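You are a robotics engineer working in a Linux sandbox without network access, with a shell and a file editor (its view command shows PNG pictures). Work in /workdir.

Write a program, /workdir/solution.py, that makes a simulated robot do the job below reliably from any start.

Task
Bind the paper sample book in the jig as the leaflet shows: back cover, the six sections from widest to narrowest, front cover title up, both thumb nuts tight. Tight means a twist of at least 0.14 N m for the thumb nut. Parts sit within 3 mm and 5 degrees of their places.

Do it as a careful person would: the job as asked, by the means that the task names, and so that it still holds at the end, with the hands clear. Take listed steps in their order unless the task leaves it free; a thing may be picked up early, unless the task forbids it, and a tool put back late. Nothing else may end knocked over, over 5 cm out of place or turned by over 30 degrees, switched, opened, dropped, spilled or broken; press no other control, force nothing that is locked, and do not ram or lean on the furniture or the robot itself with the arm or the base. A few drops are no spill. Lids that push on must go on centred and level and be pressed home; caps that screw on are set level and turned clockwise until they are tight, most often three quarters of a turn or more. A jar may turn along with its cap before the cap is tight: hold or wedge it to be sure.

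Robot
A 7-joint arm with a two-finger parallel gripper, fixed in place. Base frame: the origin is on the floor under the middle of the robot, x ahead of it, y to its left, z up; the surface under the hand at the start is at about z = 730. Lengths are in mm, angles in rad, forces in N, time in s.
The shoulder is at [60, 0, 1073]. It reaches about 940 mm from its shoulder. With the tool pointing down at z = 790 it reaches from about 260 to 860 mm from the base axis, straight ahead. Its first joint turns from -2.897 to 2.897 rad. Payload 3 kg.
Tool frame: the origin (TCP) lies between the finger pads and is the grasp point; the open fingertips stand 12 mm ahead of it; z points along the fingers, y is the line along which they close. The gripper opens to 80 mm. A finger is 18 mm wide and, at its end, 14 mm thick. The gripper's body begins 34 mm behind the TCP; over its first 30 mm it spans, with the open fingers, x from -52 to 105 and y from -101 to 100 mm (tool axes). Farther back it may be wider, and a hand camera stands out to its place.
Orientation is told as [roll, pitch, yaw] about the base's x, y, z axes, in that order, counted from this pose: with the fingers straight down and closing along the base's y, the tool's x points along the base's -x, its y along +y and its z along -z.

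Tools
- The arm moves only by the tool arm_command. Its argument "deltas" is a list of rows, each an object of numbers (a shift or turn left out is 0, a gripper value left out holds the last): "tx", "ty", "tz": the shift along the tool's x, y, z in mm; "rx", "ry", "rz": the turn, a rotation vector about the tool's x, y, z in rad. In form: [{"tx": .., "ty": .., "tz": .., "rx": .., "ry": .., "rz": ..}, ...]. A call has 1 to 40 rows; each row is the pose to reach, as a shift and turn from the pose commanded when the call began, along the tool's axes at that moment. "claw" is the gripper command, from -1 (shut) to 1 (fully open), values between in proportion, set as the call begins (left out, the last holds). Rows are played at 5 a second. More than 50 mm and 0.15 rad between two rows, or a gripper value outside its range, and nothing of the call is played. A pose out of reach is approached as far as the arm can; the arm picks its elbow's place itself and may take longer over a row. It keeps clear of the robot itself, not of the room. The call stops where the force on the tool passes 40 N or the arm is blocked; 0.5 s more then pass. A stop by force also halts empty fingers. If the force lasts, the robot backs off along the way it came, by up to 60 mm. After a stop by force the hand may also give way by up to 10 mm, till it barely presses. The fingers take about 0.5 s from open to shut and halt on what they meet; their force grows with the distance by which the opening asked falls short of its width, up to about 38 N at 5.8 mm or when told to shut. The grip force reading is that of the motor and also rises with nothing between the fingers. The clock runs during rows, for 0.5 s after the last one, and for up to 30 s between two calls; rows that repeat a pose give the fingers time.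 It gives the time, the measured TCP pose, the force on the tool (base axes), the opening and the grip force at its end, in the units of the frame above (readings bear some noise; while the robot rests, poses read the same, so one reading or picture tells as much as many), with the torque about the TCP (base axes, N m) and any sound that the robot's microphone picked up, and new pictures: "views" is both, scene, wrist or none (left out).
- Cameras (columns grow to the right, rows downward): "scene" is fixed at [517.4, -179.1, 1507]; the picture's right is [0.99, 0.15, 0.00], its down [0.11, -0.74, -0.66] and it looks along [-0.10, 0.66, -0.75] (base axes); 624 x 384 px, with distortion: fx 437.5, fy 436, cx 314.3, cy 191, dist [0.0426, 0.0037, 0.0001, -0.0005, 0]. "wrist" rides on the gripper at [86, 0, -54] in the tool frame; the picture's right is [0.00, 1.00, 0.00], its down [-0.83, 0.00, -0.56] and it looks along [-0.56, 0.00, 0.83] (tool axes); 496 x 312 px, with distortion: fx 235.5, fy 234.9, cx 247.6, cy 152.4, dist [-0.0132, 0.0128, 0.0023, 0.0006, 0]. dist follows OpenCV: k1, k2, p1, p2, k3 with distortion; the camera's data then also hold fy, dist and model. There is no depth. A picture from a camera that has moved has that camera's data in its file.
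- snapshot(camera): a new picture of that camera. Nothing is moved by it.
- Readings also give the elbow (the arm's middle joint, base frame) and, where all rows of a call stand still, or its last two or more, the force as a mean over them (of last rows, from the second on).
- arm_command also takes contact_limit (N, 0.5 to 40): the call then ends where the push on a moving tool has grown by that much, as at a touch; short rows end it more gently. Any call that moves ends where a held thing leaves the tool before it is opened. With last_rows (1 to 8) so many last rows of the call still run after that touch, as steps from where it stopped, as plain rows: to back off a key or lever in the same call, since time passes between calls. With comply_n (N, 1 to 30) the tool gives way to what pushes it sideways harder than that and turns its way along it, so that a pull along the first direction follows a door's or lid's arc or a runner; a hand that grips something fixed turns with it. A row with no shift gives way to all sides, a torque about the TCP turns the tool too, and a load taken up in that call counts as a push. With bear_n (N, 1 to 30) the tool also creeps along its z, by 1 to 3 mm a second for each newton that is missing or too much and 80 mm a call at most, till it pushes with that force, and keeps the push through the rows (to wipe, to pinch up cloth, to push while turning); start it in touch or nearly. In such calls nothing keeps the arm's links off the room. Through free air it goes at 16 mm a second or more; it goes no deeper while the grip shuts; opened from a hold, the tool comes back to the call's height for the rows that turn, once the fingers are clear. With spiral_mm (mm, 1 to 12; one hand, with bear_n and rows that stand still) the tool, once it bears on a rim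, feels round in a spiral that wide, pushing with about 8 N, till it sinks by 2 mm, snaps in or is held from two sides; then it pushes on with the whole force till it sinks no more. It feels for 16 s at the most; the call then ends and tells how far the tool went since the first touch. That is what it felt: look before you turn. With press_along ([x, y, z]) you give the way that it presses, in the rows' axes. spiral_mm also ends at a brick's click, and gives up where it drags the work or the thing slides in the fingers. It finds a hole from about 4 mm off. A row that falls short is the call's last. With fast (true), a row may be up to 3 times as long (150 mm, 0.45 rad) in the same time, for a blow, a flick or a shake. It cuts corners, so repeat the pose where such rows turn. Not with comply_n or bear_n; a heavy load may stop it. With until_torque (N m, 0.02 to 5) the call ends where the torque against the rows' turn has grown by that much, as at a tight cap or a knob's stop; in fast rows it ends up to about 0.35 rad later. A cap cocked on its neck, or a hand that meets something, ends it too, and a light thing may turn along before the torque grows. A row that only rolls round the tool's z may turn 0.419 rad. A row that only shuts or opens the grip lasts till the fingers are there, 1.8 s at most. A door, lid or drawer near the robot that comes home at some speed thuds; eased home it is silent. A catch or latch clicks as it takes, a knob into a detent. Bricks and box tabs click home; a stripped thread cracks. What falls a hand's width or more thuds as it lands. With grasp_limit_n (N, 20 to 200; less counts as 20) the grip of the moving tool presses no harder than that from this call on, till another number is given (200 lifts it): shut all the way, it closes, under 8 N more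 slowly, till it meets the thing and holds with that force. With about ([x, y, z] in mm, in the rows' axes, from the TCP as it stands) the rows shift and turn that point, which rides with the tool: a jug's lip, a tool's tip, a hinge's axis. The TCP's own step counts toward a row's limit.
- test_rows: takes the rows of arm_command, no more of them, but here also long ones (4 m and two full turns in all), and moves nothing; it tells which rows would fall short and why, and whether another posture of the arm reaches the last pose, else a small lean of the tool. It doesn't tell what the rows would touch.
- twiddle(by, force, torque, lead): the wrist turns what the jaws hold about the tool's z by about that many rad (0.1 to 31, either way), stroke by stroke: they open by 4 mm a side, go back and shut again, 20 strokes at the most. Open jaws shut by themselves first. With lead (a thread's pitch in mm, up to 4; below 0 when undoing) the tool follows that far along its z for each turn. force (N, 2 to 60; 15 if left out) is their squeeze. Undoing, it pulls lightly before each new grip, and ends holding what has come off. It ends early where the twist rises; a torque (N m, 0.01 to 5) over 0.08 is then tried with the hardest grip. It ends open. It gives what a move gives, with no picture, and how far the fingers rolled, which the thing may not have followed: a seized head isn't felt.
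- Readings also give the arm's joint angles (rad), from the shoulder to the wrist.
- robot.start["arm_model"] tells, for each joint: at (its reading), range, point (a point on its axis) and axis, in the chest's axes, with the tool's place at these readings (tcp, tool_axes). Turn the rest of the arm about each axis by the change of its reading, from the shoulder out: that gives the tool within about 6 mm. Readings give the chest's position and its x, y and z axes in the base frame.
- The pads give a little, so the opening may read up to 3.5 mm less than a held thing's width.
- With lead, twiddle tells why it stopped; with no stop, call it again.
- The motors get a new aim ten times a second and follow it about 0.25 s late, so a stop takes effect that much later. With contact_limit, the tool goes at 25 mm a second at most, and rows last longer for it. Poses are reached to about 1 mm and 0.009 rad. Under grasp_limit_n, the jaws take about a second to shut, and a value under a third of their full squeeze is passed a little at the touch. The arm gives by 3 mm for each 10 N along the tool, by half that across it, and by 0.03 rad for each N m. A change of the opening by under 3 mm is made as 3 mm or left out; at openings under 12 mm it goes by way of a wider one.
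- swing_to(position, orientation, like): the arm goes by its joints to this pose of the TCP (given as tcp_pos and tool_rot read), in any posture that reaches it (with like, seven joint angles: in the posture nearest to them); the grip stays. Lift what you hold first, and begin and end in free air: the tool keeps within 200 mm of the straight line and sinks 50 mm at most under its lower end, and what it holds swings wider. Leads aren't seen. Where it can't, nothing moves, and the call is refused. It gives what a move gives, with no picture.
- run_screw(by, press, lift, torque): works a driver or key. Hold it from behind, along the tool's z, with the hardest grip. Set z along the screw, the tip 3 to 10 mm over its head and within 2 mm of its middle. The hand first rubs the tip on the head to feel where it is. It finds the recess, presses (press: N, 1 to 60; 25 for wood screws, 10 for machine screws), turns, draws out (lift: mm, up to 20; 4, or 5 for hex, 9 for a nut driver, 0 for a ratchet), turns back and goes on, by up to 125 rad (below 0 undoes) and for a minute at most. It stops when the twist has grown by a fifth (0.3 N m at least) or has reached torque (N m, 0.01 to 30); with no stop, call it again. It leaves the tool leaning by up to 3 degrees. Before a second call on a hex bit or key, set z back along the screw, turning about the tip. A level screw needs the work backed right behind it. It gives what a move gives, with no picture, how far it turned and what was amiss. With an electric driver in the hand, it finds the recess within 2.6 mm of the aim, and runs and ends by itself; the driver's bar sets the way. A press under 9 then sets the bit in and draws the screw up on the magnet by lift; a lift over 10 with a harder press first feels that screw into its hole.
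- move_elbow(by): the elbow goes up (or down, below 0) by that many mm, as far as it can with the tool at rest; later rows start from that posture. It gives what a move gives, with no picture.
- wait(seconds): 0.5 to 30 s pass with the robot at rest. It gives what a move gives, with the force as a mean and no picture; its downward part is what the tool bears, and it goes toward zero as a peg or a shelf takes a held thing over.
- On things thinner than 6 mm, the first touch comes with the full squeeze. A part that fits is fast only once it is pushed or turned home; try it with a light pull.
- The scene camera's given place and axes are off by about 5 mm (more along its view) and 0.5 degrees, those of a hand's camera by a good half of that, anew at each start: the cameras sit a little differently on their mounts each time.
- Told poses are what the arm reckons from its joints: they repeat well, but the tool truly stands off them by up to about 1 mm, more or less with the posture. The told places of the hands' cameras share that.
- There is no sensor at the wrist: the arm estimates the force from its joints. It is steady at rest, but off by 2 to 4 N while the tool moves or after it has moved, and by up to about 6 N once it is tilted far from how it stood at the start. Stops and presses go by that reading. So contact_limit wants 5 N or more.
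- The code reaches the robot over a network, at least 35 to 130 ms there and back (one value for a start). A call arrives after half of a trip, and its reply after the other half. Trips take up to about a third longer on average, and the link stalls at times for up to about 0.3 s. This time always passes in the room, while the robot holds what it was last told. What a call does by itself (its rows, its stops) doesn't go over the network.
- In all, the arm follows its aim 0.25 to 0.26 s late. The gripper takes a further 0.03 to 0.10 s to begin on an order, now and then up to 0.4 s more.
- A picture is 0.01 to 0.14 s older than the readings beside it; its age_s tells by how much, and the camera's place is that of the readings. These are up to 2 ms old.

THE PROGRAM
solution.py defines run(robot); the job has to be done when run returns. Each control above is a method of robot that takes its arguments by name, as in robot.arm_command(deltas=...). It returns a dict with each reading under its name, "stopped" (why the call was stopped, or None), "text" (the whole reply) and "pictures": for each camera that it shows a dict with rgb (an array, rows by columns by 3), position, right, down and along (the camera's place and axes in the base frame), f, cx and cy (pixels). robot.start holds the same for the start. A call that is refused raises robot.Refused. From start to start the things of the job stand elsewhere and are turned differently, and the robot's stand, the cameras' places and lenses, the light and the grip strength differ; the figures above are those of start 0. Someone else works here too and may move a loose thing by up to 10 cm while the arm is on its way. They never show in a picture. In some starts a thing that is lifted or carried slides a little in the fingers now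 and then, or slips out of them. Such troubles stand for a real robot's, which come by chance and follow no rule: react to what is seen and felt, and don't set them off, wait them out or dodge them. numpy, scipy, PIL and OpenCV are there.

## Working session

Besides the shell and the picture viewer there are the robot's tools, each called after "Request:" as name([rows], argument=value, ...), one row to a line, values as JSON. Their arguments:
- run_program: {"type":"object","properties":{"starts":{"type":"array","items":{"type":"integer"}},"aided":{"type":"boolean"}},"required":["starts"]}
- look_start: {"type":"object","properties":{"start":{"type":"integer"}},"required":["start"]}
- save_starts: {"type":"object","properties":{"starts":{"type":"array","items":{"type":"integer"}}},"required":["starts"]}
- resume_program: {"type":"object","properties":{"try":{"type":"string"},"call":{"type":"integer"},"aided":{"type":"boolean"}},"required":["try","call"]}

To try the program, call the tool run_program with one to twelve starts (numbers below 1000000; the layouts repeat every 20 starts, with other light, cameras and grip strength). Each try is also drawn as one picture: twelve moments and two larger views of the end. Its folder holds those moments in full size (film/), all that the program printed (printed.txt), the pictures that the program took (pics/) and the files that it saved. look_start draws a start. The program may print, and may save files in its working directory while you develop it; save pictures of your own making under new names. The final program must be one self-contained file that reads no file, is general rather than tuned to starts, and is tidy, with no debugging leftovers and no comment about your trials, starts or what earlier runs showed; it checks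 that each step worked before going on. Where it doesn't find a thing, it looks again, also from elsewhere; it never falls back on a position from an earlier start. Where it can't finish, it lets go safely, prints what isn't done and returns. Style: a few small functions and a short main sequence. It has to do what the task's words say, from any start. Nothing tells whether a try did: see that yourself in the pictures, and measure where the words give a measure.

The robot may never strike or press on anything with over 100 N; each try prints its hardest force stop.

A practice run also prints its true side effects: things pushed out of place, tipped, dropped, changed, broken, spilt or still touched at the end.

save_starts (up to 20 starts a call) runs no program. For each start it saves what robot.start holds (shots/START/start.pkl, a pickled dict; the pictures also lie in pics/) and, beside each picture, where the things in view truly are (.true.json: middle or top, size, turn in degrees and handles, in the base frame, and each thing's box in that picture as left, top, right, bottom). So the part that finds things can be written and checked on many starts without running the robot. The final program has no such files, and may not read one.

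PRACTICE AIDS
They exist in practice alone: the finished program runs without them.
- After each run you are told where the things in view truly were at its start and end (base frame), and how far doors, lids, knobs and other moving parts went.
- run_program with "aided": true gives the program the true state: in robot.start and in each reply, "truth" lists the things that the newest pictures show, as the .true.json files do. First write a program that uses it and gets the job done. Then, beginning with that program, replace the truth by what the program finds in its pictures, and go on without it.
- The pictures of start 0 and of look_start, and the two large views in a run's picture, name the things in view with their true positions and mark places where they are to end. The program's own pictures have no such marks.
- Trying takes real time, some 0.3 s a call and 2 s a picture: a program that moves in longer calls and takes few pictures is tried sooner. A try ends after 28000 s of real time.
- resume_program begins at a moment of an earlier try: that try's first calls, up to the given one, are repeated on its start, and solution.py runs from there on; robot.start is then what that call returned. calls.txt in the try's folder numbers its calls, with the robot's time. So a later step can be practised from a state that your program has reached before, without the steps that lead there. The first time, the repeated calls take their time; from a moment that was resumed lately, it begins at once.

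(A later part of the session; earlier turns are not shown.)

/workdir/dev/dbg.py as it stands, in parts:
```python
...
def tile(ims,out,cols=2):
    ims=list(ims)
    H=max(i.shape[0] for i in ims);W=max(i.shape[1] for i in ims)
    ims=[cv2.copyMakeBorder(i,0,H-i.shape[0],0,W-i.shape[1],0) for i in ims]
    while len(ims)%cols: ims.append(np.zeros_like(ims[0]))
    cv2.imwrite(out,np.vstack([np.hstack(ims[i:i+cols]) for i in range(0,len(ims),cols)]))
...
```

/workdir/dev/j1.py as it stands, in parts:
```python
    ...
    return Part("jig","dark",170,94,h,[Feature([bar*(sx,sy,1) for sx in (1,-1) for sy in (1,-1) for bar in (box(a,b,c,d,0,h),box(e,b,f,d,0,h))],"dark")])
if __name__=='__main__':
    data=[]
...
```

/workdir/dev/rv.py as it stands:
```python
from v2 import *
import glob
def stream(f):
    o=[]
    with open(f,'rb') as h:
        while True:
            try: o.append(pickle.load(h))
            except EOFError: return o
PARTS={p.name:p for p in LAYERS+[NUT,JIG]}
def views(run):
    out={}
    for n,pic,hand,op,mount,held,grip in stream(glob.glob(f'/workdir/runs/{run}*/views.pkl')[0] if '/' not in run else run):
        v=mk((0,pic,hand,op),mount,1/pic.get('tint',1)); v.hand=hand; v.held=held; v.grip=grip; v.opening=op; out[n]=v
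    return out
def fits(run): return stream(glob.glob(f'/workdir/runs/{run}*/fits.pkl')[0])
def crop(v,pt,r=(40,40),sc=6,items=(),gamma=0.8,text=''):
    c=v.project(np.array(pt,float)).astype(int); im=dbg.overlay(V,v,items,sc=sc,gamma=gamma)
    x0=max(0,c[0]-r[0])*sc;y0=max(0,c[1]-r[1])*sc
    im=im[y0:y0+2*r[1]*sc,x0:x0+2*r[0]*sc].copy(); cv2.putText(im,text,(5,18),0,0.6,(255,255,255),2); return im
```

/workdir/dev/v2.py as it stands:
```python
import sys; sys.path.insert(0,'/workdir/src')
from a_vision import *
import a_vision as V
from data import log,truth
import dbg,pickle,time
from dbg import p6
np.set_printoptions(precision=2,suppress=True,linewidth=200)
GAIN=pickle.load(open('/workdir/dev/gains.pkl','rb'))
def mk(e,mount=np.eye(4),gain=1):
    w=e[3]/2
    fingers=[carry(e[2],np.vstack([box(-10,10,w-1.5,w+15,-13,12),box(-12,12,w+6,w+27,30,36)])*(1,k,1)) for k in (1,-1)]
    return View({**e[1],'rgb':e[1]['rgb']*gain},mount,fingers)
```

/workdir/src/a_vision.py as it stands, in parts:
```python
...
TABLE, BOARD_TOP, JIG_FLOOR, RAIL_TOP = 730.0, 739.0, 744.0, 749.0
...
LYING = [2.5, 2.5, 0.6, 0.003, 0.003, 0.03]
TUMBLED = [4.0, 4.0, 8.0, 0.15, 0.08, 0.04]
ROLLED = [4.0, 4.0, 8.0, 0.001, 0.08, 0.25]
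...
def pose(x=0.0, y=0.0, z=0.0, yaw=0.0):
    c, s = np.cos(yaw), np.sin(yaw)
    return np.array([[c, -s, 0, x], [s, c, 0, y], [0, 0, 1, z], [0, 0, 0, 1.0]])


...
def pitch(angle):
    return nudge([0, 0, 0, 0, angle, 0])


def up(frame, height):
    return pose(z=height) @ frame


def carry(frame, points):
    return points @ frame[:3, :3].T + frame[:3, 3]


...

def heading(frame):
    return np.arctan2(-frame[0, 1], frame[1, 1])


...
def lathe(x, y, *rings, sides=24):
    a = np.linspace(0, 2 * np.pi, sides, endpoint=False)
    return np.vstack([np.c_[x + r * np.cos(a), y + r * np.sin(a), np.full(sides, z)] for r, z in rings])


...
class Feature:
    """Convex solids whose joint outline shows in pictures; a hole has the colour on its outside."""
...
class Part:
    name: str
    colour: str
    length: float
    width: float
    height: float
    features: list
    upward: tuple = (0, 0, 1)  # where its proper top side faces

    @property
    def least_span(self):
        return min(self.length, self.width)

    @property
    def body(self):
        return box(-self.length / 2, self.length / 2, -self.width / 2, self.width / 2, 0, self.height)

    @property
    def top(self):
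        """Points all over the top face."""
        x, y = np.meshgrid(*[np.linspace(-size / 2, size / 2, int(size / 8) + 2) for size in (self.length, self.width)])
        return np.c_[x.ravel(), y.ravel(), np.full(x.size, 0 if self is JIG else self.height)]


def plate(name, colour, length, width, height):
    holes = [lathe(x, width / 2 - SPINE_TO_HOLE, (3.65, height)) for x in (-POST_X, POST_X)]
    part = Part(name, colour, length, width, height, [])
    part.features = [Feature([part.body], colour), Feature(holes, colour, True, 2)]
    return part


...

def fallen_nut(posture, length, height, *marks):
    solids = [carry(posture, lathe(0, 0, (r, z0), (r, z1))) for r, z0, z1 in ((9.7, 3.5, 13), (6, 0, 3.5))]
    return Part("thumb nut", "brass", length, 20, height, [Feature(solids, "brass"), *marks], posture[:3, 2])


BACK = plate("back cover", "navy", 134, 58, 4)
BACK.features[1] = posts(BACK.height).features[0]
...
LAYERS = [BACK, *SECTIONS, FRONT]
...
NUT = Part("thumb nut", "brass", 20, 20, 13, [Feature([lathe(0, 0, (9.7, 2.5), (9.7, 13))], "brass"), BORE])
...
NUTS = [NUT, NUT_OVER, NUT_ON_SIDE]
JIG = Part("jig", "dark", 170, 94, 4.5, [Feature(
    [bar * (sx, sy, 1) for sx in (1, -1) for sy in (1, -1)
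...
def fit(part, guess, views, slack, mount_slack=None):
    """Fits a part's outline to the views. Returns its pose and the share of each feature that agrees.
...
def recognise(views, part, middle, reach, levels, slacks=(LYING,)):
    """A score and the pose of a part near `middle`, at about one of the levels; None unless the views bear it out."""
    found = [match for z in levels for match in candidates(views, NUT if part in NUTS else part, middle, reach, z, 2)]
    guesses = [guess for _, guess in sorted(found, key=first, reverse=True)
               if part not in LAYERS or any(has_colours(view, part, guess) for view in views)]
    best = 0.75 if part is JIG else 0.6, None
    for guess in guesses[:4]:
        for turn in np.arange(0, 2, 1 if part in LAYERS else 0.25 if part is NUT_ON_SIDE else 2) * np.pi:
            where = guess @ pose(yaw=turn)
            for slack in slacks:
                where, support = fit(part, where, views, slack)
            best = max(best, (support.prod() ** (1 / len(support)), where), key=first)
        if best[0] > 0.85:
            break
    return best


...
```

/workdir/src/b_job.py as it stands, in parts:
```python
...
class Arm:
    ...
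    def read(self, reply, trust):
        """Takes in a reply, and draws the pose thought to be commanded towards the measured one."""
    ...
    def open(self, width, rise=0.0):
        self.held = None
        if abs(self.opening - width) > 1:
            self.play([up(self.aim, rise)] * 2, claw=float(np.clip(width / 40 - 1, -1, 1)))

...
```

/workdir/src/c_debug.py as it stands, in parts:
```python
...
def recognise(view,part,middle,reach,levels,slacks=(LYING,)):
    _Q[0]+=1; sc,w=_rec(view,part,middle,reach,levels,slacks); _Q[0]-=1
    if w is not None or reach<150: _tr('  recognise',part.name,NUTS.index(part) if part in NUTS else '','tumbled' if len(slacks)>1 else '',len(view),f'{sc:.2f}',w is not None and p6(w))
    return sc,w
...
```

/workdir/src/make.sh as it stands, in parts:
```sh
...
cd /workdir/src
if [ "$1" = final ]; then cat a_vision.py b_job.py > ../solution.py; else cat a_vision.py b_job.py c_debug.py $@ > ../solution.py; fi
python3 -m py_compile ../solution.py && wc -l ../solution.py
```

```bash
cd /workdir/runs; cat > /workdir/dev/nt.sh <<'E'
#!/bin/sh
awk '/take thumb/{f=1} f' $1/trace.txt | grep -E "RESULT|DROP|TRUE|-> find|-> choose|!!|set_down|draw|look_around|left the tool|40 N|close_on|-> lower (34|16)" | grep -v "in take" | sed 's/thumb nut//' | cut -c1-130
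E
chmod +x /workdir/dev/nt.sh; for s in 44 52; do echo == $s; /workdir/dev/nt.sh 015_start$s; done
```

```text
== 44
[155 198s 11.0m]   -> find  0 [412.36 454.62 738.99 r0.00 p-0.00 y-0.00]
[155 198s 11.0m]   -> choose_grasp  [0.  5.5 0. ]
[161 206s 11.3m]   -> lower 16 2 left 0.6 z 754.2
[162 208s 11.3m]   -> close_on  18.6 [-0.12 0.00 -15.12 r0.08 p-0.08 y-135.07]
[162 208s 11.3m] RESULT 0 True [([200.0, 669.0, 745.0], 0), ([413.0, 454.0, 745.0], 0)]
[164 211s 11.5m] DROP [237.43 581.11 814.58 r0.16 p0.00 y-27.75]
[168 215s 11.7m]     TRUE  (219.0, 561.0, 736.0) -51.0 0
[170 216s 11.7m]   -> find  0 [218.66 560.84 729.72 r0.01 p-0.00 y0.01]
[170 216s 11.7m]   -> choose_grasp  [0.   4.71 0.  ]
[176 224s 12.0m]   -> lower 16 2 left -0.5 z 744.3
[177 226s 12.0m]   -> close_on  19.3 [0.33 0.00 -14.58 r-0.10 p-0.12 y-89.88]
[177 226s 12.0m] RESULT 1 True [([200.0, 669.0, 745.0], 0), ([219.0, 561.0, 736.0], 0)]
[179 228s 12.2m] DROP [367.95 564.40 816.02 r0.18 p-0.23 y-2.91]
[183 232s 12.3m]     TRUE  (397.0, 603.0, 736.0) -60.0 0
[185 233s 12.4m]     TRUE  (200.0, 669.0, 745.0) -43.0 0
[185 233s 12.4m]   -> find  0 [395.98 603.00 729.95 r-0.00 p0.00 y0.00]
[185 233s 12.4m]   -> choose_grasp  [0.   1.57 0.  ]
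[191 246s 12.8m]   -> lower 16 2 left -0.3 z 744.6
[192 247s 12.8m]   -> close_on  19.2 [0.06 0.00 -15.16 r-0.23 p0.12 y89.99]
[192 247s 12.8m] RESULT 2 True [([200.0, 669.0, 745.0], 0), ([397.0, 603.0, 736.0], 0)]
[194 250s 13.0m] DROP [249.37 590.64 815.64 r-0.23 p0.00 y-54.79]
[198 257s 13.2m]     TRUE  (217.0, 562.0, 740.0) -62.0 90
[200 258s 13.3m]   -> find  0 [199.43 669.59 739.07 r-0.01 p0.00 y-0.02]
[200 258s 13.3m]   -> choose_grasp  [0.  5.5 0. ]
[206 267s 13.6m]   -> lower 16 2 left 0.2 z 753.9
[207 269s 13.7m]   -> close_on  19.2 [-0.04 0.00 -14.84 r0.08 p-0.08 y-135.18]
[207 269s 13.7m] RESULT 3 True [([200.0, 669.0, 745.0], 0), ([217.0, 562.0, 740.0], 90)]
[209 271s 13.8m] DROP [315.54 644.34 816.36 r0.08 p-0.24 y-33.54]
[213 275s 14.0m]     TRUE  (344.0, 673.0, 736.0) -23.0 180
[215 276s 14.2m] look_around
[224 296s 15.1m]   -> find  2 [217.91 562.89 729.78 r-0.06 p0.47 y-151.48]
[224 296s 15.1m]   -> choose_grasp  [0.   0.   0.55]
[232 329s 16.4m]   -> lower 16 2 left 3.6 z 751.7
[233 330s 16.6m]   !! in close_on the fingers missed the 
[233 330s 16.6m]   !! in pick the fingers missed the 
[238 337s 17.0m]     TRUE  (192.0, 555.0, 736.0) -42.0 0
[240 338s 17.0m]   -> find  0 [191.48 554.63 730.18 r0.01 p0.00 y-0.00]
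[240 338s 17.0m]   -> choose_grasp  [0.  5.5 0. ]
[246 347s 17.3m]   -> lower 16 2 left -0.1 z 745.1
[247 348s 17.4m]   -> close_on  19.3 [-0.55 0.00 -15.03 r-0.07 p0.08 y-134.86]
[247 348s 17.4m] RESULT 4 True [([344.0, 673.0, 736.0], 180), ([192.0, 555.0, 736.0], 0)]
[249 351s 17.6m] DROP [237.91 630.76 815.17 r-0.03 p0.12 y5.23]
[253 356s 17.8m]     TRUE  (238.0, 631.0, 736.0) -24.0 0
[255 357s 17.8m]   -> find  0 [237.88 631.17 729.83 r0.00 p0.00 y0.01]
[255 357s 17.8m]   -> choose_grasp  [0.   5.5  0.55]
[261 366s 18.2m]   -> lower 16 2 left 3.8 z 750.3
[262 368s 18.3m]   -> close_on  18.2 [3.54 0.00 -18.88 r23.32 p21.47 y-130.52]
[262 368s 18.3m] set_down
[267 378s 18.8m]   -> lower 34 2 left 4.7 z 756.7
[272 384s 19.1m]     TRUE  (458.0, 366.0, 745.0) -58.0 0
[274 385s 19.1m]     TRUE  (344.0, 673.0, 736.0) -23.0 180
[274 385s 19.1m]   -> find  0 [457.70 366.48 739.21 r0.00 p-0.00 y0.01]
[274 385s 19.1m]   -> choose_grasp  [0.  5.5 0. ]
[280 394s 19.5m]   -> lower 16 2 left -0.3 z 754.3
[281 396s 19.6m]   -> close_on  18.6 [-0.25 0.00 -15.10 r0.09 p-0.08 y-134.83]
[281 396s 19.6m] RESULT 5 True [([344.0, 673.0, 736.0], 180), ([458.0, 366.0, 745.0], 0)]
[283 400s 20.0m] DROP [301.66 655.55 815.10 r0.17 p-0.16 y-60.12]
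[287 405s 20.2m]     TRUE  (302.0, 692.0, 740.0) 57.0 90
[289 406s 20.3m] look_around
[297 421s 21.1m]   -> find  2 [302.57 690.86 729.93 r-0.03 p-0.26 y147.79]
[297 421s 21.1m]   -> choose_grasp  [5.   3.14 0.55]
[304 442s 21.9m]   -> lower 16 2 left 0.0 z 748.3
[305 443s 22.0m]   -> close_on  18.8 [-0.17 0.00 -21.68 r0.15 p-31.43 y0.13]
[305 443s 22.0m] set_down
[310 456s 22.9m]   -> lower 34 2 left 6.6 z 753.9
[315 462s 23.2m]     TRUE  (450.0, 360.0, 749.0) -51.0 90
[317 463s 23.3m] look_around
[325 479s 24.2m]   -> find  2 [448.14 359.43 738.70 r-0.01 p0.25 y40.23]
[325 479s 24.2m]   -> choose_grasp  [0.   3.14 0.  ]
[331 500s 25.2m]   -> lower 16 2 left -0.2 z 754.4
[332 501s 25.2m]   -> close_on  19.1 [0.24 0.00 -15.60 r-0.12 p-0.03 y0.12]
[332 501s 25.2m] set_down
[337 511s 26.0m]   -> lower 34 2 left 6.5 z 754.1
[342 516s 26.2m]     TRUE  (466.0, 373.0, 745.0) -55.0 0
[344 517s 26.3m]     TRUE  (344.0, 673.0, 736.0) -23.0 180
[344 517s 26.3m]   -> find  0 [465.12 373.06 738.93 r0.00 p-0.00 y-0.02]
[344 517s 26.3m]   -> choose_grasp  [0.  5.5 0. ]
[350 526s 26.6m]   -> lower 16 2 left -0.1 z 753.7
[351 527s 26.7m]   -> close_on  18.6 [0.55 0.00 -14.88 r0.00 p0.00 y-134.74]
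[351 527s 26.7m] RESULT 6 True [([344.0, 673.0, 736.0], 180), ([466.0, 373.0, 745.0], 0)]
[353 531s 27.0m] DROP [340.33 647.87 815.02 r-0.20 p0.04 y-75.43]
[357 535s 27.1m]     TRUE  (341.0, 648.0, 736.0) -83.0 0
[359 536s 27.1m]   -> find  0 [339.84 648.31 729.77 r0.01 p0.00 y-0.00]
[359 536s 27.1m]   -> choose_grasp  [0.   4.71 0.3 ]
[365 544s 27.4m]   -> lower 16 2 left 0.3 z 746.7
[366 545s 27.4m]   -> close_on  18.8 [1.32 0.00 -16.92 r17.48 p0.22 y-89.76]
[366 545s 27.4m] set_down
[371 555s 28.1m]   -> lower 34 2 left 4.6 z 755.2
[376 560s 28.2m]     TRUE  (458.0, 367.0, 745.0) -109.0 0
[378 561s 28.3m]   -> find  0 [458.05 367.37 738.73 r0.01 p0.00 y0.01]
[378 561s 28.3m]   -> choose_grasp  [0.  5.5 0. ]
[384 570s 28.6m]   -> lower 16 2 left 0.2 z 753.7
[385 571s 28.7m]   -> close_on  19.3 [-0.15 0.00 -15.08 r0.08 p-0.08 y-134.79]
[385 571s 28.7m] RESULT 7 True [([344.0, 673.0, 736.0], 180), ([458.0, 367.0, 745.0], 0)]
[387 574s 28.9m] DROP [330.73 490.61 814.42 r0.45 p-0.04 y-63.11]
[391 578s 29.1m]     TRUE  (304.0, 468.0, 736.0) 29.0 180
[393 579s 29.2m]     TRUE  (344.0, 673.0, 736.0) -23.0 180
[393 579s 29.2m]   -> find  0 [302.78 465.72 728.80 r-9.86 p2.90 y-0.39]
[393 579s 29.2m]   -> choose_grasp  [0.  5.5 0. ]
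[400 594s 29.8m]   -> lower 16 2 left 2.3 z 746.5
[401 596s 29.9m]   -> close_on  18.6 [-0.08 0.00 -17.39 r-0.25 p0.35 y-134.95]
[401 596s 29.9m] RESULT 8 True [([344.0, 673.0, 736.0], 180), ([304.0, 468.0, 736.0], 180)]
[403 599s 30.2m] DROP [268.41 630.33 811.81 r-0.53 p0.23 y-31.13]
[407 603s 30.3m]     TRUE  (234.0, 647.0, 740.0) 117.0 90
[409 604s 30.4m] look_around
[417 621s 31.2m]   -> find  2 [231.04 645.85 730.12 r-0.16 p1.08 y27.87]
[417 621s 31.2m]   -> choose_grasp  [-5.    0.    0.55]
[424 639s 31.9m]   -> lower 16 2 left 5.9 z 754.4
[424 639s 31.9m]   !! in pick the fingers can't get down beside the 
[429 648s 32.5m]     TRUE blue paper section (318.0, 572.0, 751.0) -45.0 0
[429 648s 32.5m]     TRUE green paper section (224.0, 839.0, 752.0) -43.0 0
[429 648s 32.5m]     TRUE yellow paper section (121.0, 731.0, 752.0) -43.0 0
[429 648s 32.5m]     TRUE red paper section (171.0, 785.0, 752.0) -43.0 0
[429 648s 32.5m]     TRUE left paper board (156.0, 741.0, 739.0) -43.0 0
[431 649s 32.6m] look_around
[439 666s 33.6m]   -> find  2 [231.35 646.14 729.72 r0.01 p-0.09 y27.20]
[439 666s 33.6m]   -> choose_grasp  [0.   4.71 0.3 ]
[446 688s 34.6m]   -> lower 16 2 left 0.0 z 747.2
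[447 690s 34.8m]   -> close_on  12.8 [1.32 0.00 -18.10 r17.15 p0.31 y-89.83]
[447 690s 34.8m] set_down
[452 701s 36.5m]   -> lower 34 2 left 6.6 z 754.3
[457 707s 36.8m]     TRUE  (458.0, 367.0, 749.0) 41.0 90
[459 708s 36.9m] look_around
[468 725s 37.9m]   -> find  2 [456.57 368.51 738.63 r0.01 p-0.23 y-49.01]
[468 725s 37.9m]   -> choose_grasp  [0.   3.14 0.  ]
[476 750s 39.1m]   -> lower 16 2 left 0.4 z 754.3
[477 751s 39.2m]   -> close_on  19.1 [-0.12 0.00 -15.67 r-0.05 p0.18 y-0.31]
[477 751s 39.2m] set_down
[483 764s 40.4m]   -> lower 34 2 left 6.4 z 754.1
[488 770s 40.7m]     TRUE  (465.0, 373.0, 745.0) 164.0 0
[490 771s 40.7m]     TRUE  (344.0, 673.0, 736.0) -23.0 180
[490 771s 40.7m]   -> find  0 [463.71 372.57 739.30 r0.00 p-0.00 y0.00]
[490 771s 40.7m]   -> choose_grasp  [0.  5.5 0. ]
[497 780s 41.2m]   -> lower 16 2 left -0.2 z 754.5
[498 782s 41.3m]   -> close_on  18.6 [-0.08 0.00 -15.01 r0.01 p0.00 y-135.19]
[498 782s 41.3m] RESULT 9 True [([344.0, 673.0, 736.0], 180), ([465.0, 373.0, 745.0], 0)]
[500 786s 41.6m] DROP [245.52 662.03 815.29 r0.13 p-0.04 y-56.41]
== 52
[161 216s 11.5m]   -> find  0 [430.20 341.94 739.16 r0.00 p-0.00 y0.01]
[161 216s 11.5m]   -> choose_grasp  [0.  5.5 0. ]
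[168 226s 11.8m]   -> lower 16 2 left -0.8 z 753.2
[169 228s 11.9m]   -> close_on  19.0 [-0.26 0.00 -14.75 r-0.24 p-0.08 y-135.05]
[169 228s 11.9m] RESULT 0 True [([234.0, 565.0, 745.0], 0), ([430.0, 341.0, 745.0], 0)]
[171 232s 12.1m] DROP [343.70 552.00 815.55 r-0.16 p0.16 y-36.16]
[175 237s 12.2m]     TRUE  (360.0, 566.0, 736.0) -44.0 180
[177 238s 12.3m]   -> find  0 [233.87 565.50 739.60 r0.01 p0.00 y0.01]
[177 238s 12.3m]   -> choose_grasp  [0.  5.5 0. ]
[185 249s 12.7m]   -> lower 16 2 left 0.0 z 754.5
[186 250s 12.7m]   -> close_on  19.2 [-0.02 0.00 -14.91 r0.01 p0.01 y-134.78]
[186 250s 12.7m] RESULT 1 True [([234.0, 565.0, 745.0], 0), ([360.0, 566.0, 736.0], 180)]
[188 253s 12.9m] DROP [380.04 413.67 815.09 r-0.16 p0.17 y-35.48]
[192 258s 13.1m]     TRUE  (319.0, 344.0, 736.0) 0.0 180
[194 259s 13.2m] look_around
[202 278s 14.2m]   -> find  1 [319.31 343.76 729.85 r0.07 p1.91 y3.64]
[202 278s 14.2m]   -> choose_grasp  [0.  5.5 0. ]
[208 305s 15.0m]   -> lower 16 2 left 0.6 z 743.4
[209 306s 15.1m]   -> close_on  19.0 [-0.54 0.00 -13.47 r-0.14 p0.28 y-134.78]
[209 306s 15.1m] set_down
[214 318s 15.7m]   -> lower 34 2 left 5.8 z 754.0
[219 324s 16.0m]     TRUE  (474.0, 252.0, 745.0) -65.0 180
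[221 326s 16.1m] look_around
[223 331s 16.3m]     TRUE  (484.0, 266.0, 746.0) -62.0 179
[223 331s 16.3m]     TRUE  (360.0, 566.0, 736.0) -44.0 180
[225 334s 16.5m]     TRUE  (528.0, 333.0, 745.0) -75.0 180
[233 358s 17.5m] look_around
[242 376s 18.4m]   -> find  1 [360.05 567.00 729.62 r0.06 p2.78 y0.72]
[242 376s 18.4m]   -> choose_grasp  [0.   1.57 0.  ]
[250 403s 19.3m]   -> lower 16 2 left 1.4 z 743.8
[251 404s 19.4m]   -> close_on  18.5 [-0.18 0.00 -13.87 r-0.19 p0.07 y89.93]
[251 404s 19.4m] set_down
[256 419s 20.7m]   -> lower 34 2 left 7.9 z 755.4
[262 427s 21.0m]     TRUE  (472.0, 252.0, 745.0) 105.0 180
[264 428s 21.1m] look_around
[273 446s 22.2m]   -> find  1 [472.28 251.96 738.74 r0.01 p0.79 y4.50]
[273 446s 22.2m]   -> choose_grasp  [ 0.    1.76 -0.42]
[280 472s 23.2m]   -> lower 16 2 left -0.2 z 754.3
[281 473s 23.3m]   -> close_on  18.8 [-1.27 0.00 -16.53 r23.37 p4.60 y80.06]
[281 473s 23.3m] set_down
[282 474s 23.3m] STOP arm_command row 4: the held thing left the tool; the commanded pose is now the mea [476.3, 255.1, 812.8] [-0
[282 474s 23.3m]   !! in set_down the  slipped out of the fingers
[287 484s 23.8m]     TRUE  (471.0, 252.0, 745.0) 110.0 180
[289 486s 23.9m] look_around
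[297 502s 25.1m]   -> find  1 [471.37 252.62 738.65 r-0.07 p2.88 y-3.13]
[297 502s 25.1m]   -> choose_grasp  [ 0.    1.76 -0.42]
[305 531s 26.2m]   -> lower 16 2 left 0.1 z 754.8
[306 532s 26.4m]   -> close_on  18.5 [-1.85 0.00 -17.22 r23.73 p4.55 y80.03]
[306 532s 26.4m] set_down
[313 549s 27.3m]   -> lower 34 2 left 9.6 z 757.7
[318 555s 27.6m]     TRUE  (477.0, 258.0, 749.0) -47.0 90
[320 556s 27.7m]     TRUE  (528.0, 333.0, 745.0) -75.0 180
[320 556s 27.7m] look_around
[328 573s 28.5m]   -> find  2 [476.37 257.33 738.89 r0.02 p-0.91 y42.42]
[328 573s 28.5m]   -> choose_grasp  [0.   3.14 0.  ]
[336 599s 29.4m]   -> lower 16 2 left -0.2 z 754.2
[337 601s 29.5m]   -> close_on  18.8 [-0.34 0.00 -16.00 r0.19 p0.01 y0.02]
[337 601s 29.5m] set_down
[342 610s 30.1m]   -> lower 34 2 left 6.3 z 754.0
[347 617s 30.4m]     TRUE  (486.0, 262.0, 745.0) -14.0 0
[349 618s 30.5m]   -> find  0 [486.16 262.47 739.16 r0.00 p-0.00 y-0.02]
[349 618s 30.5m]   -> choose_grasp  [0.  5.5 0. ]
[355 627s 30.8m]   -> lower 16 2 left -0.0 z 754.4
[356 628s 30.9m]   -> close_on  19.2 [-0.37 0.00 -15.15 r-0.08 p-0.08 y-134.98]
[356 628s 30.9m] RESULT 2 True [([528.0, 333.0, 745.0], 180), ([486.0, 262.0, 745.0], 0)]
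[358 631s 31.1m] STOP arm_command row 5: the held thing left the tool; the commanded pose is now the mea [366.9, 411.6, 829.6] [-1
```

```bash
cd /workdir/runs; /workdir/dev/nt.sh 015_start41; /workdir/dev/nt.sh 015_start49 | tail -4
```

```text
[160 207s 11.6m]   -> find  0 [486.33 425.02 739.23 r0.00 p0.00 y-0.00]
[160 207s 11.6m]   -> choose_grasp  [0. 0. 0.]
[166 217s 11.9m]   -> lower 16 2 left -0.6 z 754.1
[167 218s 11.9m]   -> close_on  18.7 [0.01 0.00 -14.97 r0.12 p-0.11 y-179.91]
[167 218s 11.9m] RESULT 0 True [([260.0, 644.0, 745.0], 0), ([487.0, 425.0, 745.0], 0)]
[169 221s 12.1m] DROP [395.07 528.58 815.33 r0.52 p-0.11 y-42.11]
[173 227s 12.4m]     TRUE  (440.0, 448.0, 740.0) 173.0 90
[175 228s 12.5m] look_around
[184 246s 13.4m]   -> find  2 [439.29 449.74 729.58 r0.03 p-0.42 y-96.61]
[184 246s 13.4m]   -> choose_grasp  [0.  0.  0.3]
[191 276s 14.4m]   -> lower 16 2 left 0.2 z 746.6
[192 277s 14.5m]   -> close_on  18.9 [1.96 0.00 -17.54 r-0.07 p17.05 y-179.95]
[192 277s 14.5m] set_down
[197 288s 15.1m]   -> lower 34 2 left 6.8 z 756.9
[202 293s 15.3m]     TRUE  (525.0, 332.0, 745.0) 60.0 0
[204 295s 15.4m]     TRUE  (260.0, 644.0, 745.0) -52.0 0
[204 295s 15.4m]   -> find  0 [524.25 331.93 739.08 r0.00 p-0.00 y0.01]
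[204 295s 15.4m]   -> choose_grasp  [0. 0. 0.]
[210 305s 15.7m]   -> lower 16 2 left -0.3 z 754.1
[211 306s 15.7m]   -> close_on  18.7 [0.09 0.00 -14.93 r-0.17 p0.29 y-179.97]
[211 306s 15.7m] RESULT 1 True [([260.0, 644.0, 745.0], 0), ([525.0, 332.0, 745.0], 0)]
[213 310s 16.0m] DROP [504.47 629.47 816.07 r0.00 p0.17 y-28.60]
[217 315s 16.2m]     TRUE  (505.0, 629.0, 736.0) 86.0 0
[219 316s 16.3m]   -> find  0 [504.13 629.95 729.06 r0.00 p-0.00 y-0.03]
[219 316s 16.3m]   -> choose_grasp  None
[219 316s 16.3m] draw 
[233 346s 17.4m]     TRUE  (506.0, 633.0, 739.0) 87.0 41
[235 347s 17.6m] look_around
[235 347s 17.7m]   -> find  2 [593.54 694.17 797.25 r0.15 p1.34 y108.55]
[235 347s 17.7m]   -> choose_grasp  None
[235 347s 17.7m] draw 
[238 368s 18.3m]   !! in draw the  can't be seen where it should be
[244 377s 18.7m] look_around
[256 421s 20.7m]   -> find  0 [259.11 643.97 738.85 r-0.00 p-0.00 y-0.02]
[256 421s 20.7m]   -> choose_grasp  [0. 0. 0.]
[262 430s 21.0m]   -> lower 16 2 left 0.5 z 754.1
[263 432s 21.1m]   -> close_on  18.7 [0.22 0.00 -15.56 r-0.12 p-0.40 y179.93]
[263 432s 21.1m] RESULT 2 True [([260.0, 644.0, 745.0], 0), ([506.0, 633.0, 739.0], 41)]
[265 435s 21.3m] DROP [417.16 562.27 815.14 r-0.00 p-0.40 y-41.88]
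[269 440s 21.6m]     TRUE  (418.0, 561.0, 770.0) -77.0 0
[271 442s 21.7m] look_around
[279 461s 22.8m]   -> find  0 [417.65 562.06 763.83 r-0.33 p-1.08 y0.03]
[279 461s 22.8m]   -> choose_grasp  [0. 0. 0.]
[287 489s 24.4m]   -> lower 16 2 left 6.9 z 785.7
[287 489s 24.4m]   !! in pick the fingers can't get down beside the 
[292 496s 24.8m]     TRUE  (417.0, 559.0, 770.0) -77.0 0
[294 497s 25.0m] look_around
[302 517s 26.1m]   -> find  0 [416.50 559.43 763.76 r0.37 p-0.16 y-0.07]
[302 517s 26.1m]   -> choose_grasp  [0.   0.79 0.  ]
[308 541s 26.9m]   -> lower 16 2 left -0.1 z 778.7
[309 542s 27.0m]   -> close_on  19.1 [0.12 0.00 -15.15 r0.12 p-0.22 y134.91]
[309 542s 27.0m] RESULT 3 True [([417.0, 559.0, 770.0], 0), ([506.0, 633.0, 739.0], 41)]
[311 545s 27.2m] DROP [472.96 669.50 814.65 r0.04 p-0.47 y-12.57]
[315 552s 27.4m]     TRUE  (459.0, 672.0, 740.0) -97.0 90
[315 552s 27.4m]     TRUE  (506.0, 633.0, 739.0) 87.0 41
[317 554s 27.5m] look_around
[323 569s 28.2m]   -> find  2 [457.32 672.22 729.38 r-0.01 p0.65 y-7.16]
[323 569s 28.2m]   -> choose_grasp  None
[323 569s 28.2m] draw 
[331 586s 29.1m]   !! in draw the fingertips missed the 
[340 602s 29.8m] look_around
[346 617s 30.6m]   -> find  2 [457.21 672.13 729.69 r-0.01 p0.12 y-8.80]
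[346 617s 30.6m]   -> choose_grasp  None
[346 617s 30.6m] draw 
[353 633s 31.3m]   !! in draw the fingertips missed the 
[360 645s 31.9m] look_around
[366 661s 33.0m]   -> find  2 [457.07 671.72 729.78 r0.01 p0.02 y-9.26]
[366 661s 33.0m]   -> choose_grasp  None
[366 661s 33.0m] draw 
[374 685s 34.5m]   !! in draw the fingertips missed the 
[382 699s 35.3m] look_around
[388 714s 36.2m]   -> find  2 [457.35 672.05 729.52 r0.07 p-0.99 y-8.44]
[388 714s 36.2m]   -> choose_grasp  None
[388 714s 36.2m] draw 
[396 731s 37.2m]   !! in draw the fingertips missed the 
[397 732s 37.4m] RESULT 4 None [([459.0, 672.0, 740.0], 90), ([506.0, 633.0, 739.0], 41)]
[189 238s 12.4m]   -> lower 16 2 left -0.8 z 752.8
[190 240s 12.6m]   -> close_on  18.8 [-0.43 0.00 -14.25 r0.08 p0.08 y-135.25]
[190 240s 12.6m] RESULT 1 True [([224.0, 684.0, 745.0], 0), ([316.0, 652.0, 770.0], 0)]
[191 242s 12.7m] STOP arm_command row 4: the held thing left the tool; the commanded pose is now the mea [223.5, 683.8, 826.5] [-1
```

View /workdir/runs/015_start41/film.png

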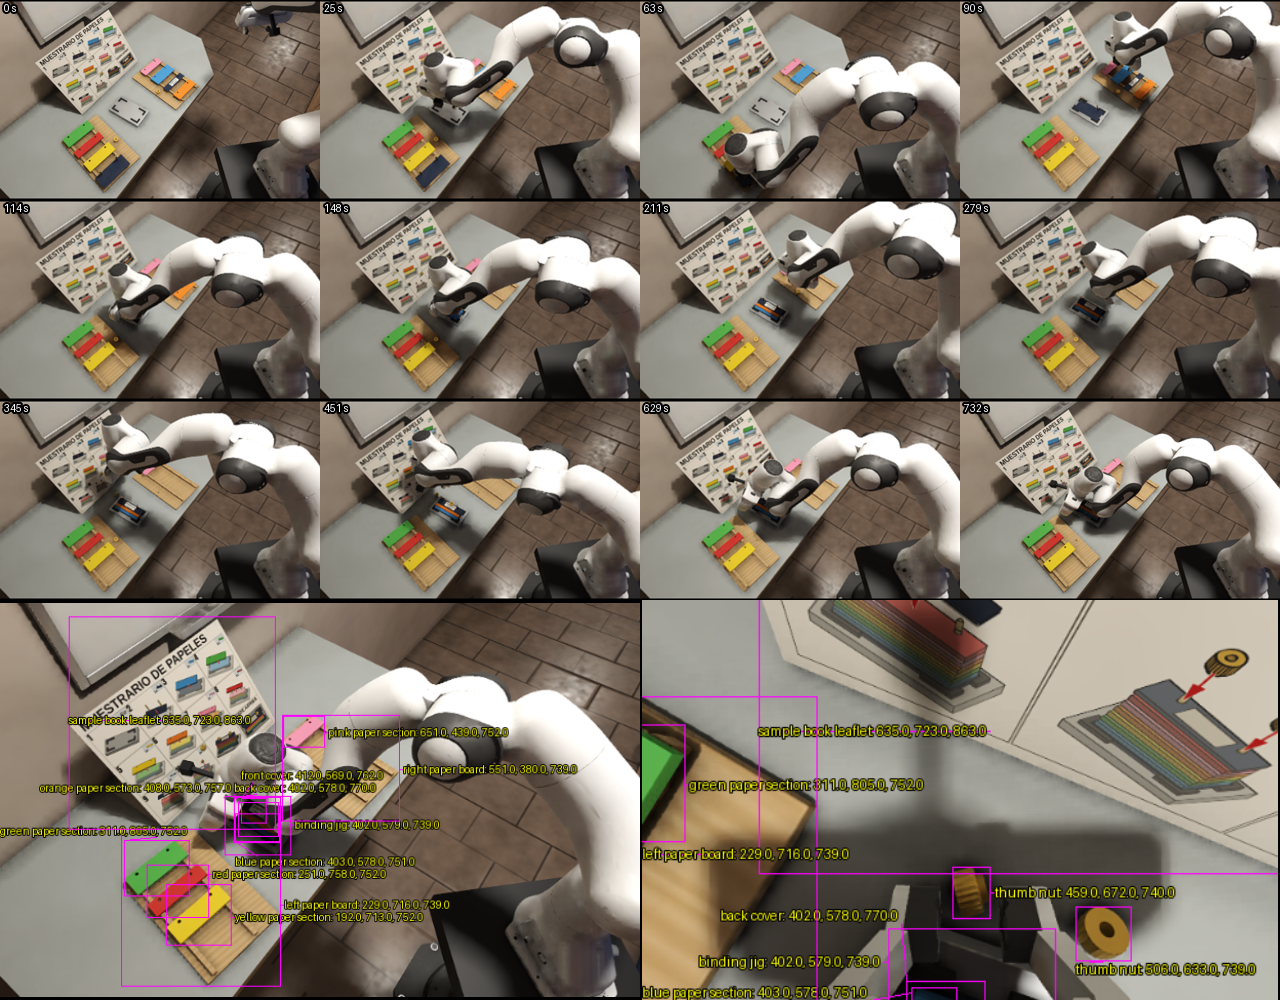

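```bash
cd /workdir/src; cp a_vision.py old/a_015.py; cp b_job.py old/b_015.py; python3 - <<'E'
def rep(s,old,new,n=1):
    assert s.count(old)==n,(old,s.count(old)); return s.replace(old,new)
a=open('a_vision.py').read()
a=rep(a,'''    upward: tuple = (0, 0, 1)  # where its proper top side faces
''','''    tips: float = 0.0  # the height of the fingertips that hold it
    turns: int = 1  # how many ways round a guess at its pose has to be tried
    upward: tuple = (0, 0, 1)  # where its proper top side faces
''')
a=rep(a,"part = Part(name, colour, length, width, height, [])","part = Part(name, colour, length, width, height, [], tips=1 - height / 2, turns=2)")
i=a.index("def fallen_nut"); j=a.index("BACK = plate(")
a=a[:i]+'''def fallen_nut(angle, tips):
    """A nut that has tipped over by an angle, with its origin under the middle of its rim."""
    lying = pitch(-angle) @ pose(z=-8.2)
    rim, foot = lathe(0, 0, (9.7, 3.5), (9.7, 13)), lathe(0, 0, (6, 0), (6, 3.5))
    lying = up(lying, -carry(lying, np.vstack([rim, foot]))[:, 2].min())
    features = [Feature([carry(lying, rim), carry(lying, foot)], "brass")]
    if abs(np.cos(angle)) > 0.5:
        features.append(Feature([carry(lying, lathe(0, 0, (3.2, 13 * (np.cos(angle) > 0))))], "brass", True))
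    length, _, height = np.ptp(np.vstack(features[0].solids), axis=0)
    return Part("thumb nut", "brass", length, 20, height, features, tips, 8 if np.sin(angle) > 0.5 else 1, lying[:3, 2])


'''+a[j:]
i=a.index("BORE = "); j=a.index("JIG = Part(")
a=a[:i]+'''NUT = Part("thumb nut", "brass", 20, 20, 13, tips=2.5, features=[
    Feature([lathe(0, 0, (9.7, 2.5), (9.7, 13))], "brass"), Feature([lathe(0, 0, (3.2, 13))], "brass", True)])
NUT_TILTED, NUT_ON_SIDE, NUT_OVER = fallen_nut(0.72, 2.5), fallen_nut(np.pi / 2, 3.0), fallen_nut(np.pi, 0.8)
NUTS = [NUT, NUT_TILTED, NUT_ON_SIDE, NUT_OVER]
'''+a[j:]
a=rep(a,"for turn in np.arange(0, 2, 1 if part in LAYERS else 0.25 if part is NUT_ON_SIDE else 2) * np.pi:","for turn in ways_round(part.turns):")
a=rep(a,'''def heading(frame):''','''def ways_round(count):
    return np.arange(count) * 2 * np.pi / count


def heading(frame):''')
a=rep(a,"    a = np.linspace(0, 2 * np.pi, sides, endpoint=False)\n","    a = ways_round(sides)\n")
open('a_vision.py','w').write(a)
E
cd /workdir/dev; cat > n4.py <<'E'
from rv import *
import re,sys
from multiprocessing import Pool
LV=TABLE+np.arange(0,70,12)
jobs=[]
for run in ('015_start41','015_start44','015_start52'):
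    vs=views(run); ns=sorted(vs)
    for l in open(f'/workdir/runs/{run}/trace.txt'):
        m=re.match(r'\[(\d+) .*-> find thumb nut (\d) \[(\S+) (\S+) (\S+)',l)
        if not m: continue
        n=int(m[1]); p=np.array([float(m[i]) for i in (3,4,5)])
        k=ns.index(n); grp=[n]
        while k>0 and ns[k]-ns[k-1]<=4 and len(grp)<6 and vs[ns[k-1]].held is None and vs[ns[k-1]].opening>70: k-=1; grp.insert(0,ns[k])
        tr=[t for q in grp for t in vs[q].picture['truth'] if 'nut' in t['name'] and norm(np.array(t['centre'][:2])-p[:2])<15]
        jobs.append((run,grp,p,tr[-1]['tilt'] if tr else None))
def job(j):
    run,grp,p,tilt=j; vs=views(run); W=[vs[n] for n in grp]; out=[]; t=time.time()
    for shape,sl in [(NUT,(LYING,)),(NUT,(TUMBLED,)*2)]+[(s,(ROLLED,)*2) for s in NUTS[1:]]:
        sc,w=recognise(W,shape,pose(*p),30,[BOARD_TOP,TABLE] if len(sl)==1 else LV[:4],sl)
        out.append(f'{sc:.2f}'+('' if w is None else f'/{w[2,3]:.0f}/{np.degrees(tilt_(w)):.0f}'))
    return f'{run[-2:]} {grp[-1]} n={len(grp)} true tilt {tilt}: '+'  '.join(f'{o:12}' for o in out)+f' {time.time()-t:.0f}s'
tilt_=tilt
if __name__=='__main__':
    import os; print(os.cpu_count())
    with Pool(4) as P:
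        for r in P.imap(job,[j for j in jobs if len(j[1])>2 or j[3]]): print(r,flush=True)
E
OMP_NUM_THREADS=1 OPENBLAS_NUM_THREADS=1 python3 n4.py
```

```text
2
41 160 n=4 true tilt 0: 0.97/738/0    0.99/738/1    0.81/738/24   0.73/737/6    0.66/740/9   48s
41 184 n=6 true tilt 90: 0.60          0.60          0.61/729/9    0.82/730/0    0.60         41s
41 256 n=6 true tilt 0: 0.90/739/0    0.92/739/2    0.81/737/25   0.78/737/2    0.60         67s
41 279 n=6 true tilt 0: 0.60          0.85/764/2    0.83/764/35   0.71/762/1    0.60         75s
41 302 n=6 true tilt 0: 0.60          0.83/765/2    0.79/764/33   0.67/762/1    0.60         74s
41 323 n=5 true tilt 90: 0.60          0.60          0.60          0.88/729/1    0.60         27s
41 346 n=5 true tilt 90: 0.60          0.60          0.61/730/1    0.89/730/0    0.60         26s
41 366 n=5 true tilt 90: 0.60          0.60          0.60          0.80/730/0    0.60         34s
41 388 n=5 true tilt 90: 0.60          0.60          0.60          0.89/730/1    0.60         27s
44 155 n=4 true tilt 0: 0.98/739/0    0.99/739/3    0.82/737/22   0.85/739/5    0.60         31s
44 224 n=6 true tilt 90: 0.60          0.60          0.60          0.86/730/1    0.60         40s
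44 297 n=6 true tilt 90: 0.60          0.60          0.60          0.90/730/0    0.60         33s
44 325 n=6 true tilt 90: 0.60          0.60          0.60          0.92/739/0    0.60         57s
44 393 n=2 true tilt 180: 0.77/730/0    0.91/729/10   0.75/728/19   0.81/724/12   0.85/730/1   24s
44 417 n=6 true tilt 90: 0.61/731/0    0.66/732/5    0.66/729/3    0.89/730/1    0.60         50s
44 439 n=6 true tilt 90: 0.60          0.60          0.60          0.94/730/0    0.60         32s
44 468 n=6 true tilt 90: 0.60          0.60          0.62/741/7    0.89/739/0    0.60         44s
52 161 n=4 true tilt 0: 0.99/739/0    0.98/739/2    0.81/739/18   0.89/739/5    0.65/739/9   31s
52 202 n=6 true tilt 180: 0.70/729/0    0.70/728/3    0.63/725/10   0.71/725/7    0.85/730/2   39s
52 242 n=6 true tilt 180: 0.71/728/0    0.72/727/3    0.64/724/4    0.74/725/3    0.78/730/3   21s
52 273 n=6 true tilt 180: 0.65/738/0    0.67/737/5    0.60/733/9    0.73/734/5    0.84/739/0   56s
52 297 n=6 true tilt 180: 0.76/738/0    0.73/737/4    0.70/737/24   0.74/734/9    0.84/739/3   45s
52 328 n=6 true tilt 90: 0.60          0.67/741/11   0.66/738/8    0.92/739/1    0.74/744/8   31s
```

```bash
cd /workdir/dev; cat > n5.py <<'E'
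from rv import *
vs=views('015_start52'); ns=sorted(vs); ims=[]
for n,p in ((202,(319.3,343.8,730)),(242,(360,567,730)),(273,(472.3,252,739))):
    k=ns.index(n); W=[vs[q] for q in ns[k-3:k+1]]
    w,s=fit(NUT_OVER,pose(*p),W,[2,2,1,.001,.001,.001]); print(p6(w),s)
    for v in W: ims.append(crop(v,w[:3,3]+(0,0,7),(24,24),7,[(NUT_OVER,w)]))
dbg.tile(ims,'/workdir/v/n5.png',4)
E
python3 n5.py
```

```text
[319.59 343.68 729.79 r0.00 p0.00 y0.00] [0.83 0.92]
[360.34 566.89 729.26 r-0.00 p0.00 y0.00] [0.88 0.83]
[472.50 251.92 738.66 r-0.00 p0.00 y0.00] [0.71 0.85]
```

View /workdir/v/n5.png

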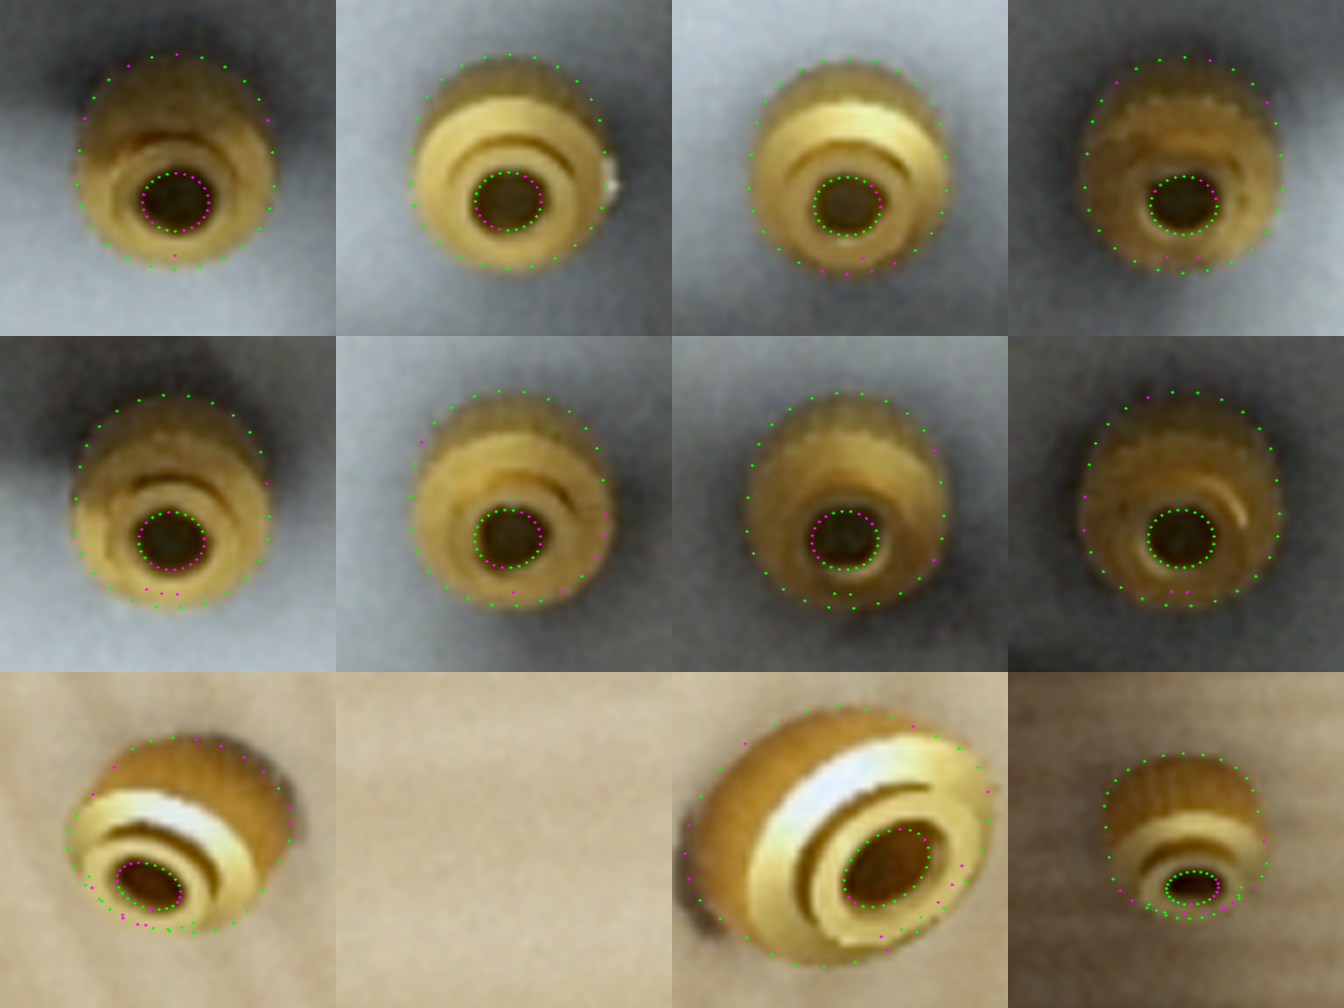

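```bash
cd /workdir/dev; cat > n6.py <<'E'
from rv import *
def sets(run,items):
    vs=views(run); ns=sorted(vs); return [([vs[q] for q in ns[ns.index(n)-3:ns.index(n)+1]],w) for n,w in items]
over=sets('015_start52',[(202,pose(319.5,343.7,730)),(242,pose(360.3,566.9,730)),(297,pose(471.4,252.6,739))])
side=sets('015_start44',[(297,pose(302.57,690.86,730,np.radians(147.8))),(325,pose(448.1,359.4,739,np.radians(40.2)))])+sets('015_start41',[(184,pose(439.3,449.7,730,np.radians(-96.6)))])
def model(angle,R=9.7,z0=3.5,z1=3.5,rf=6,rb=3.2):
    lying = pitch(-angle) @ pose(z=-8.2)
    rim, foot = lathe(0, 0, (rf,z1),(R, z0), (R, 13)), lathe(0, 0, (rf, 0), (rf, z1+.5))
    lying = up(lying, -carry(lying, np.vstack([rim, foot]))[:, 2].min())
    F=[Feature([carry(lying, rim), carry(lying, foot)], "brass")]
    if angle>3: F.append(Feature([carry(lying, lathe(0, 0, (rb, 0)))], "brass", True))
    return Part("n","brass",20,20,13,F)
for kw in [{},dict(z0=4,z1=2),dict(z0=4.5,z1=2.5),dict(z0=4,z1=2.5,rb=3.7),dict(z0=3.5,z1=2,rb=3.7),dict(z0=4,z1=2,rb=3.5,R=9.9),dict(z0=4,z1=2,rb=3.9,R=9.5),dict(z0=4,z1=2,rb=3.7,rf=6.4),dict(z0=5,z1=2,rb=3.7)]:
    o=[fit(model(np.pi,**kw),w,W,[1,1,1,.001,.001,.001]) for W,w in over]; s=[fit(model(np.pi/2,**kw),w,W,[1,1,1,.001,.001,.05]) for W,w in side]
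    print(kw,np.mean([x[1] for x in o],0),np.mean([x[1] for x in s],0),np.array([x[0][2,3] for x in o+s]))
E
python3 n6.py
```

```text
{} [0.85 0.88] [0.88] [729.79 729.26 738.36 729.92 738.57 729.59]
{'z0': 4, 'z1': 2} [0.81 0.85] [0.86] [729.96 729.51 738.61 730.   738.61 729.41]
{'z0': 4.5, 'z1': 2.5} [0.76 0.79] [0.82] [730.23 729.62 738.73 730.07 738.6  729.49]
{'z0': 4, 'z1': 2.5, 'rb': 3.7} [0.84 0.78] [0.86] [730.08 729.74 738.86 730.   738.62 729.47]
{'z0': 3.5, 'z1': 2, 'rb': 3.7} [0.89 0.81] [0.87] [729.85 729.44 738.57 729.91 738.57 729.49]
{'z0': 4, 'z1': 2, 'rb': 3.5, 'R': 9.9} [0.84 0.82] [0.88] [729.99 729.58 738.67 729.75 738.36 729.24]
{'z0': 4, 'z1': 2, 'rb': 3.9, 'R': 9.5} [0.82 0.83] [0.82] [730.28 729.99 738.94 730.26 738.81 729.77]
{'z0': 4, 'z1': 2, 'rb': 3.7, 'rf': 6.4} [0.81 0.8 ] [0.84] [730.11 729.83 738.91 730.03 738.63 729.54]
{'z0': 5, 'z1': 2, 'rb': 3.7} [0.78 0.76] [0.78] [730.59 730.28 739.41 730.07 738.54 729.4 ]
```

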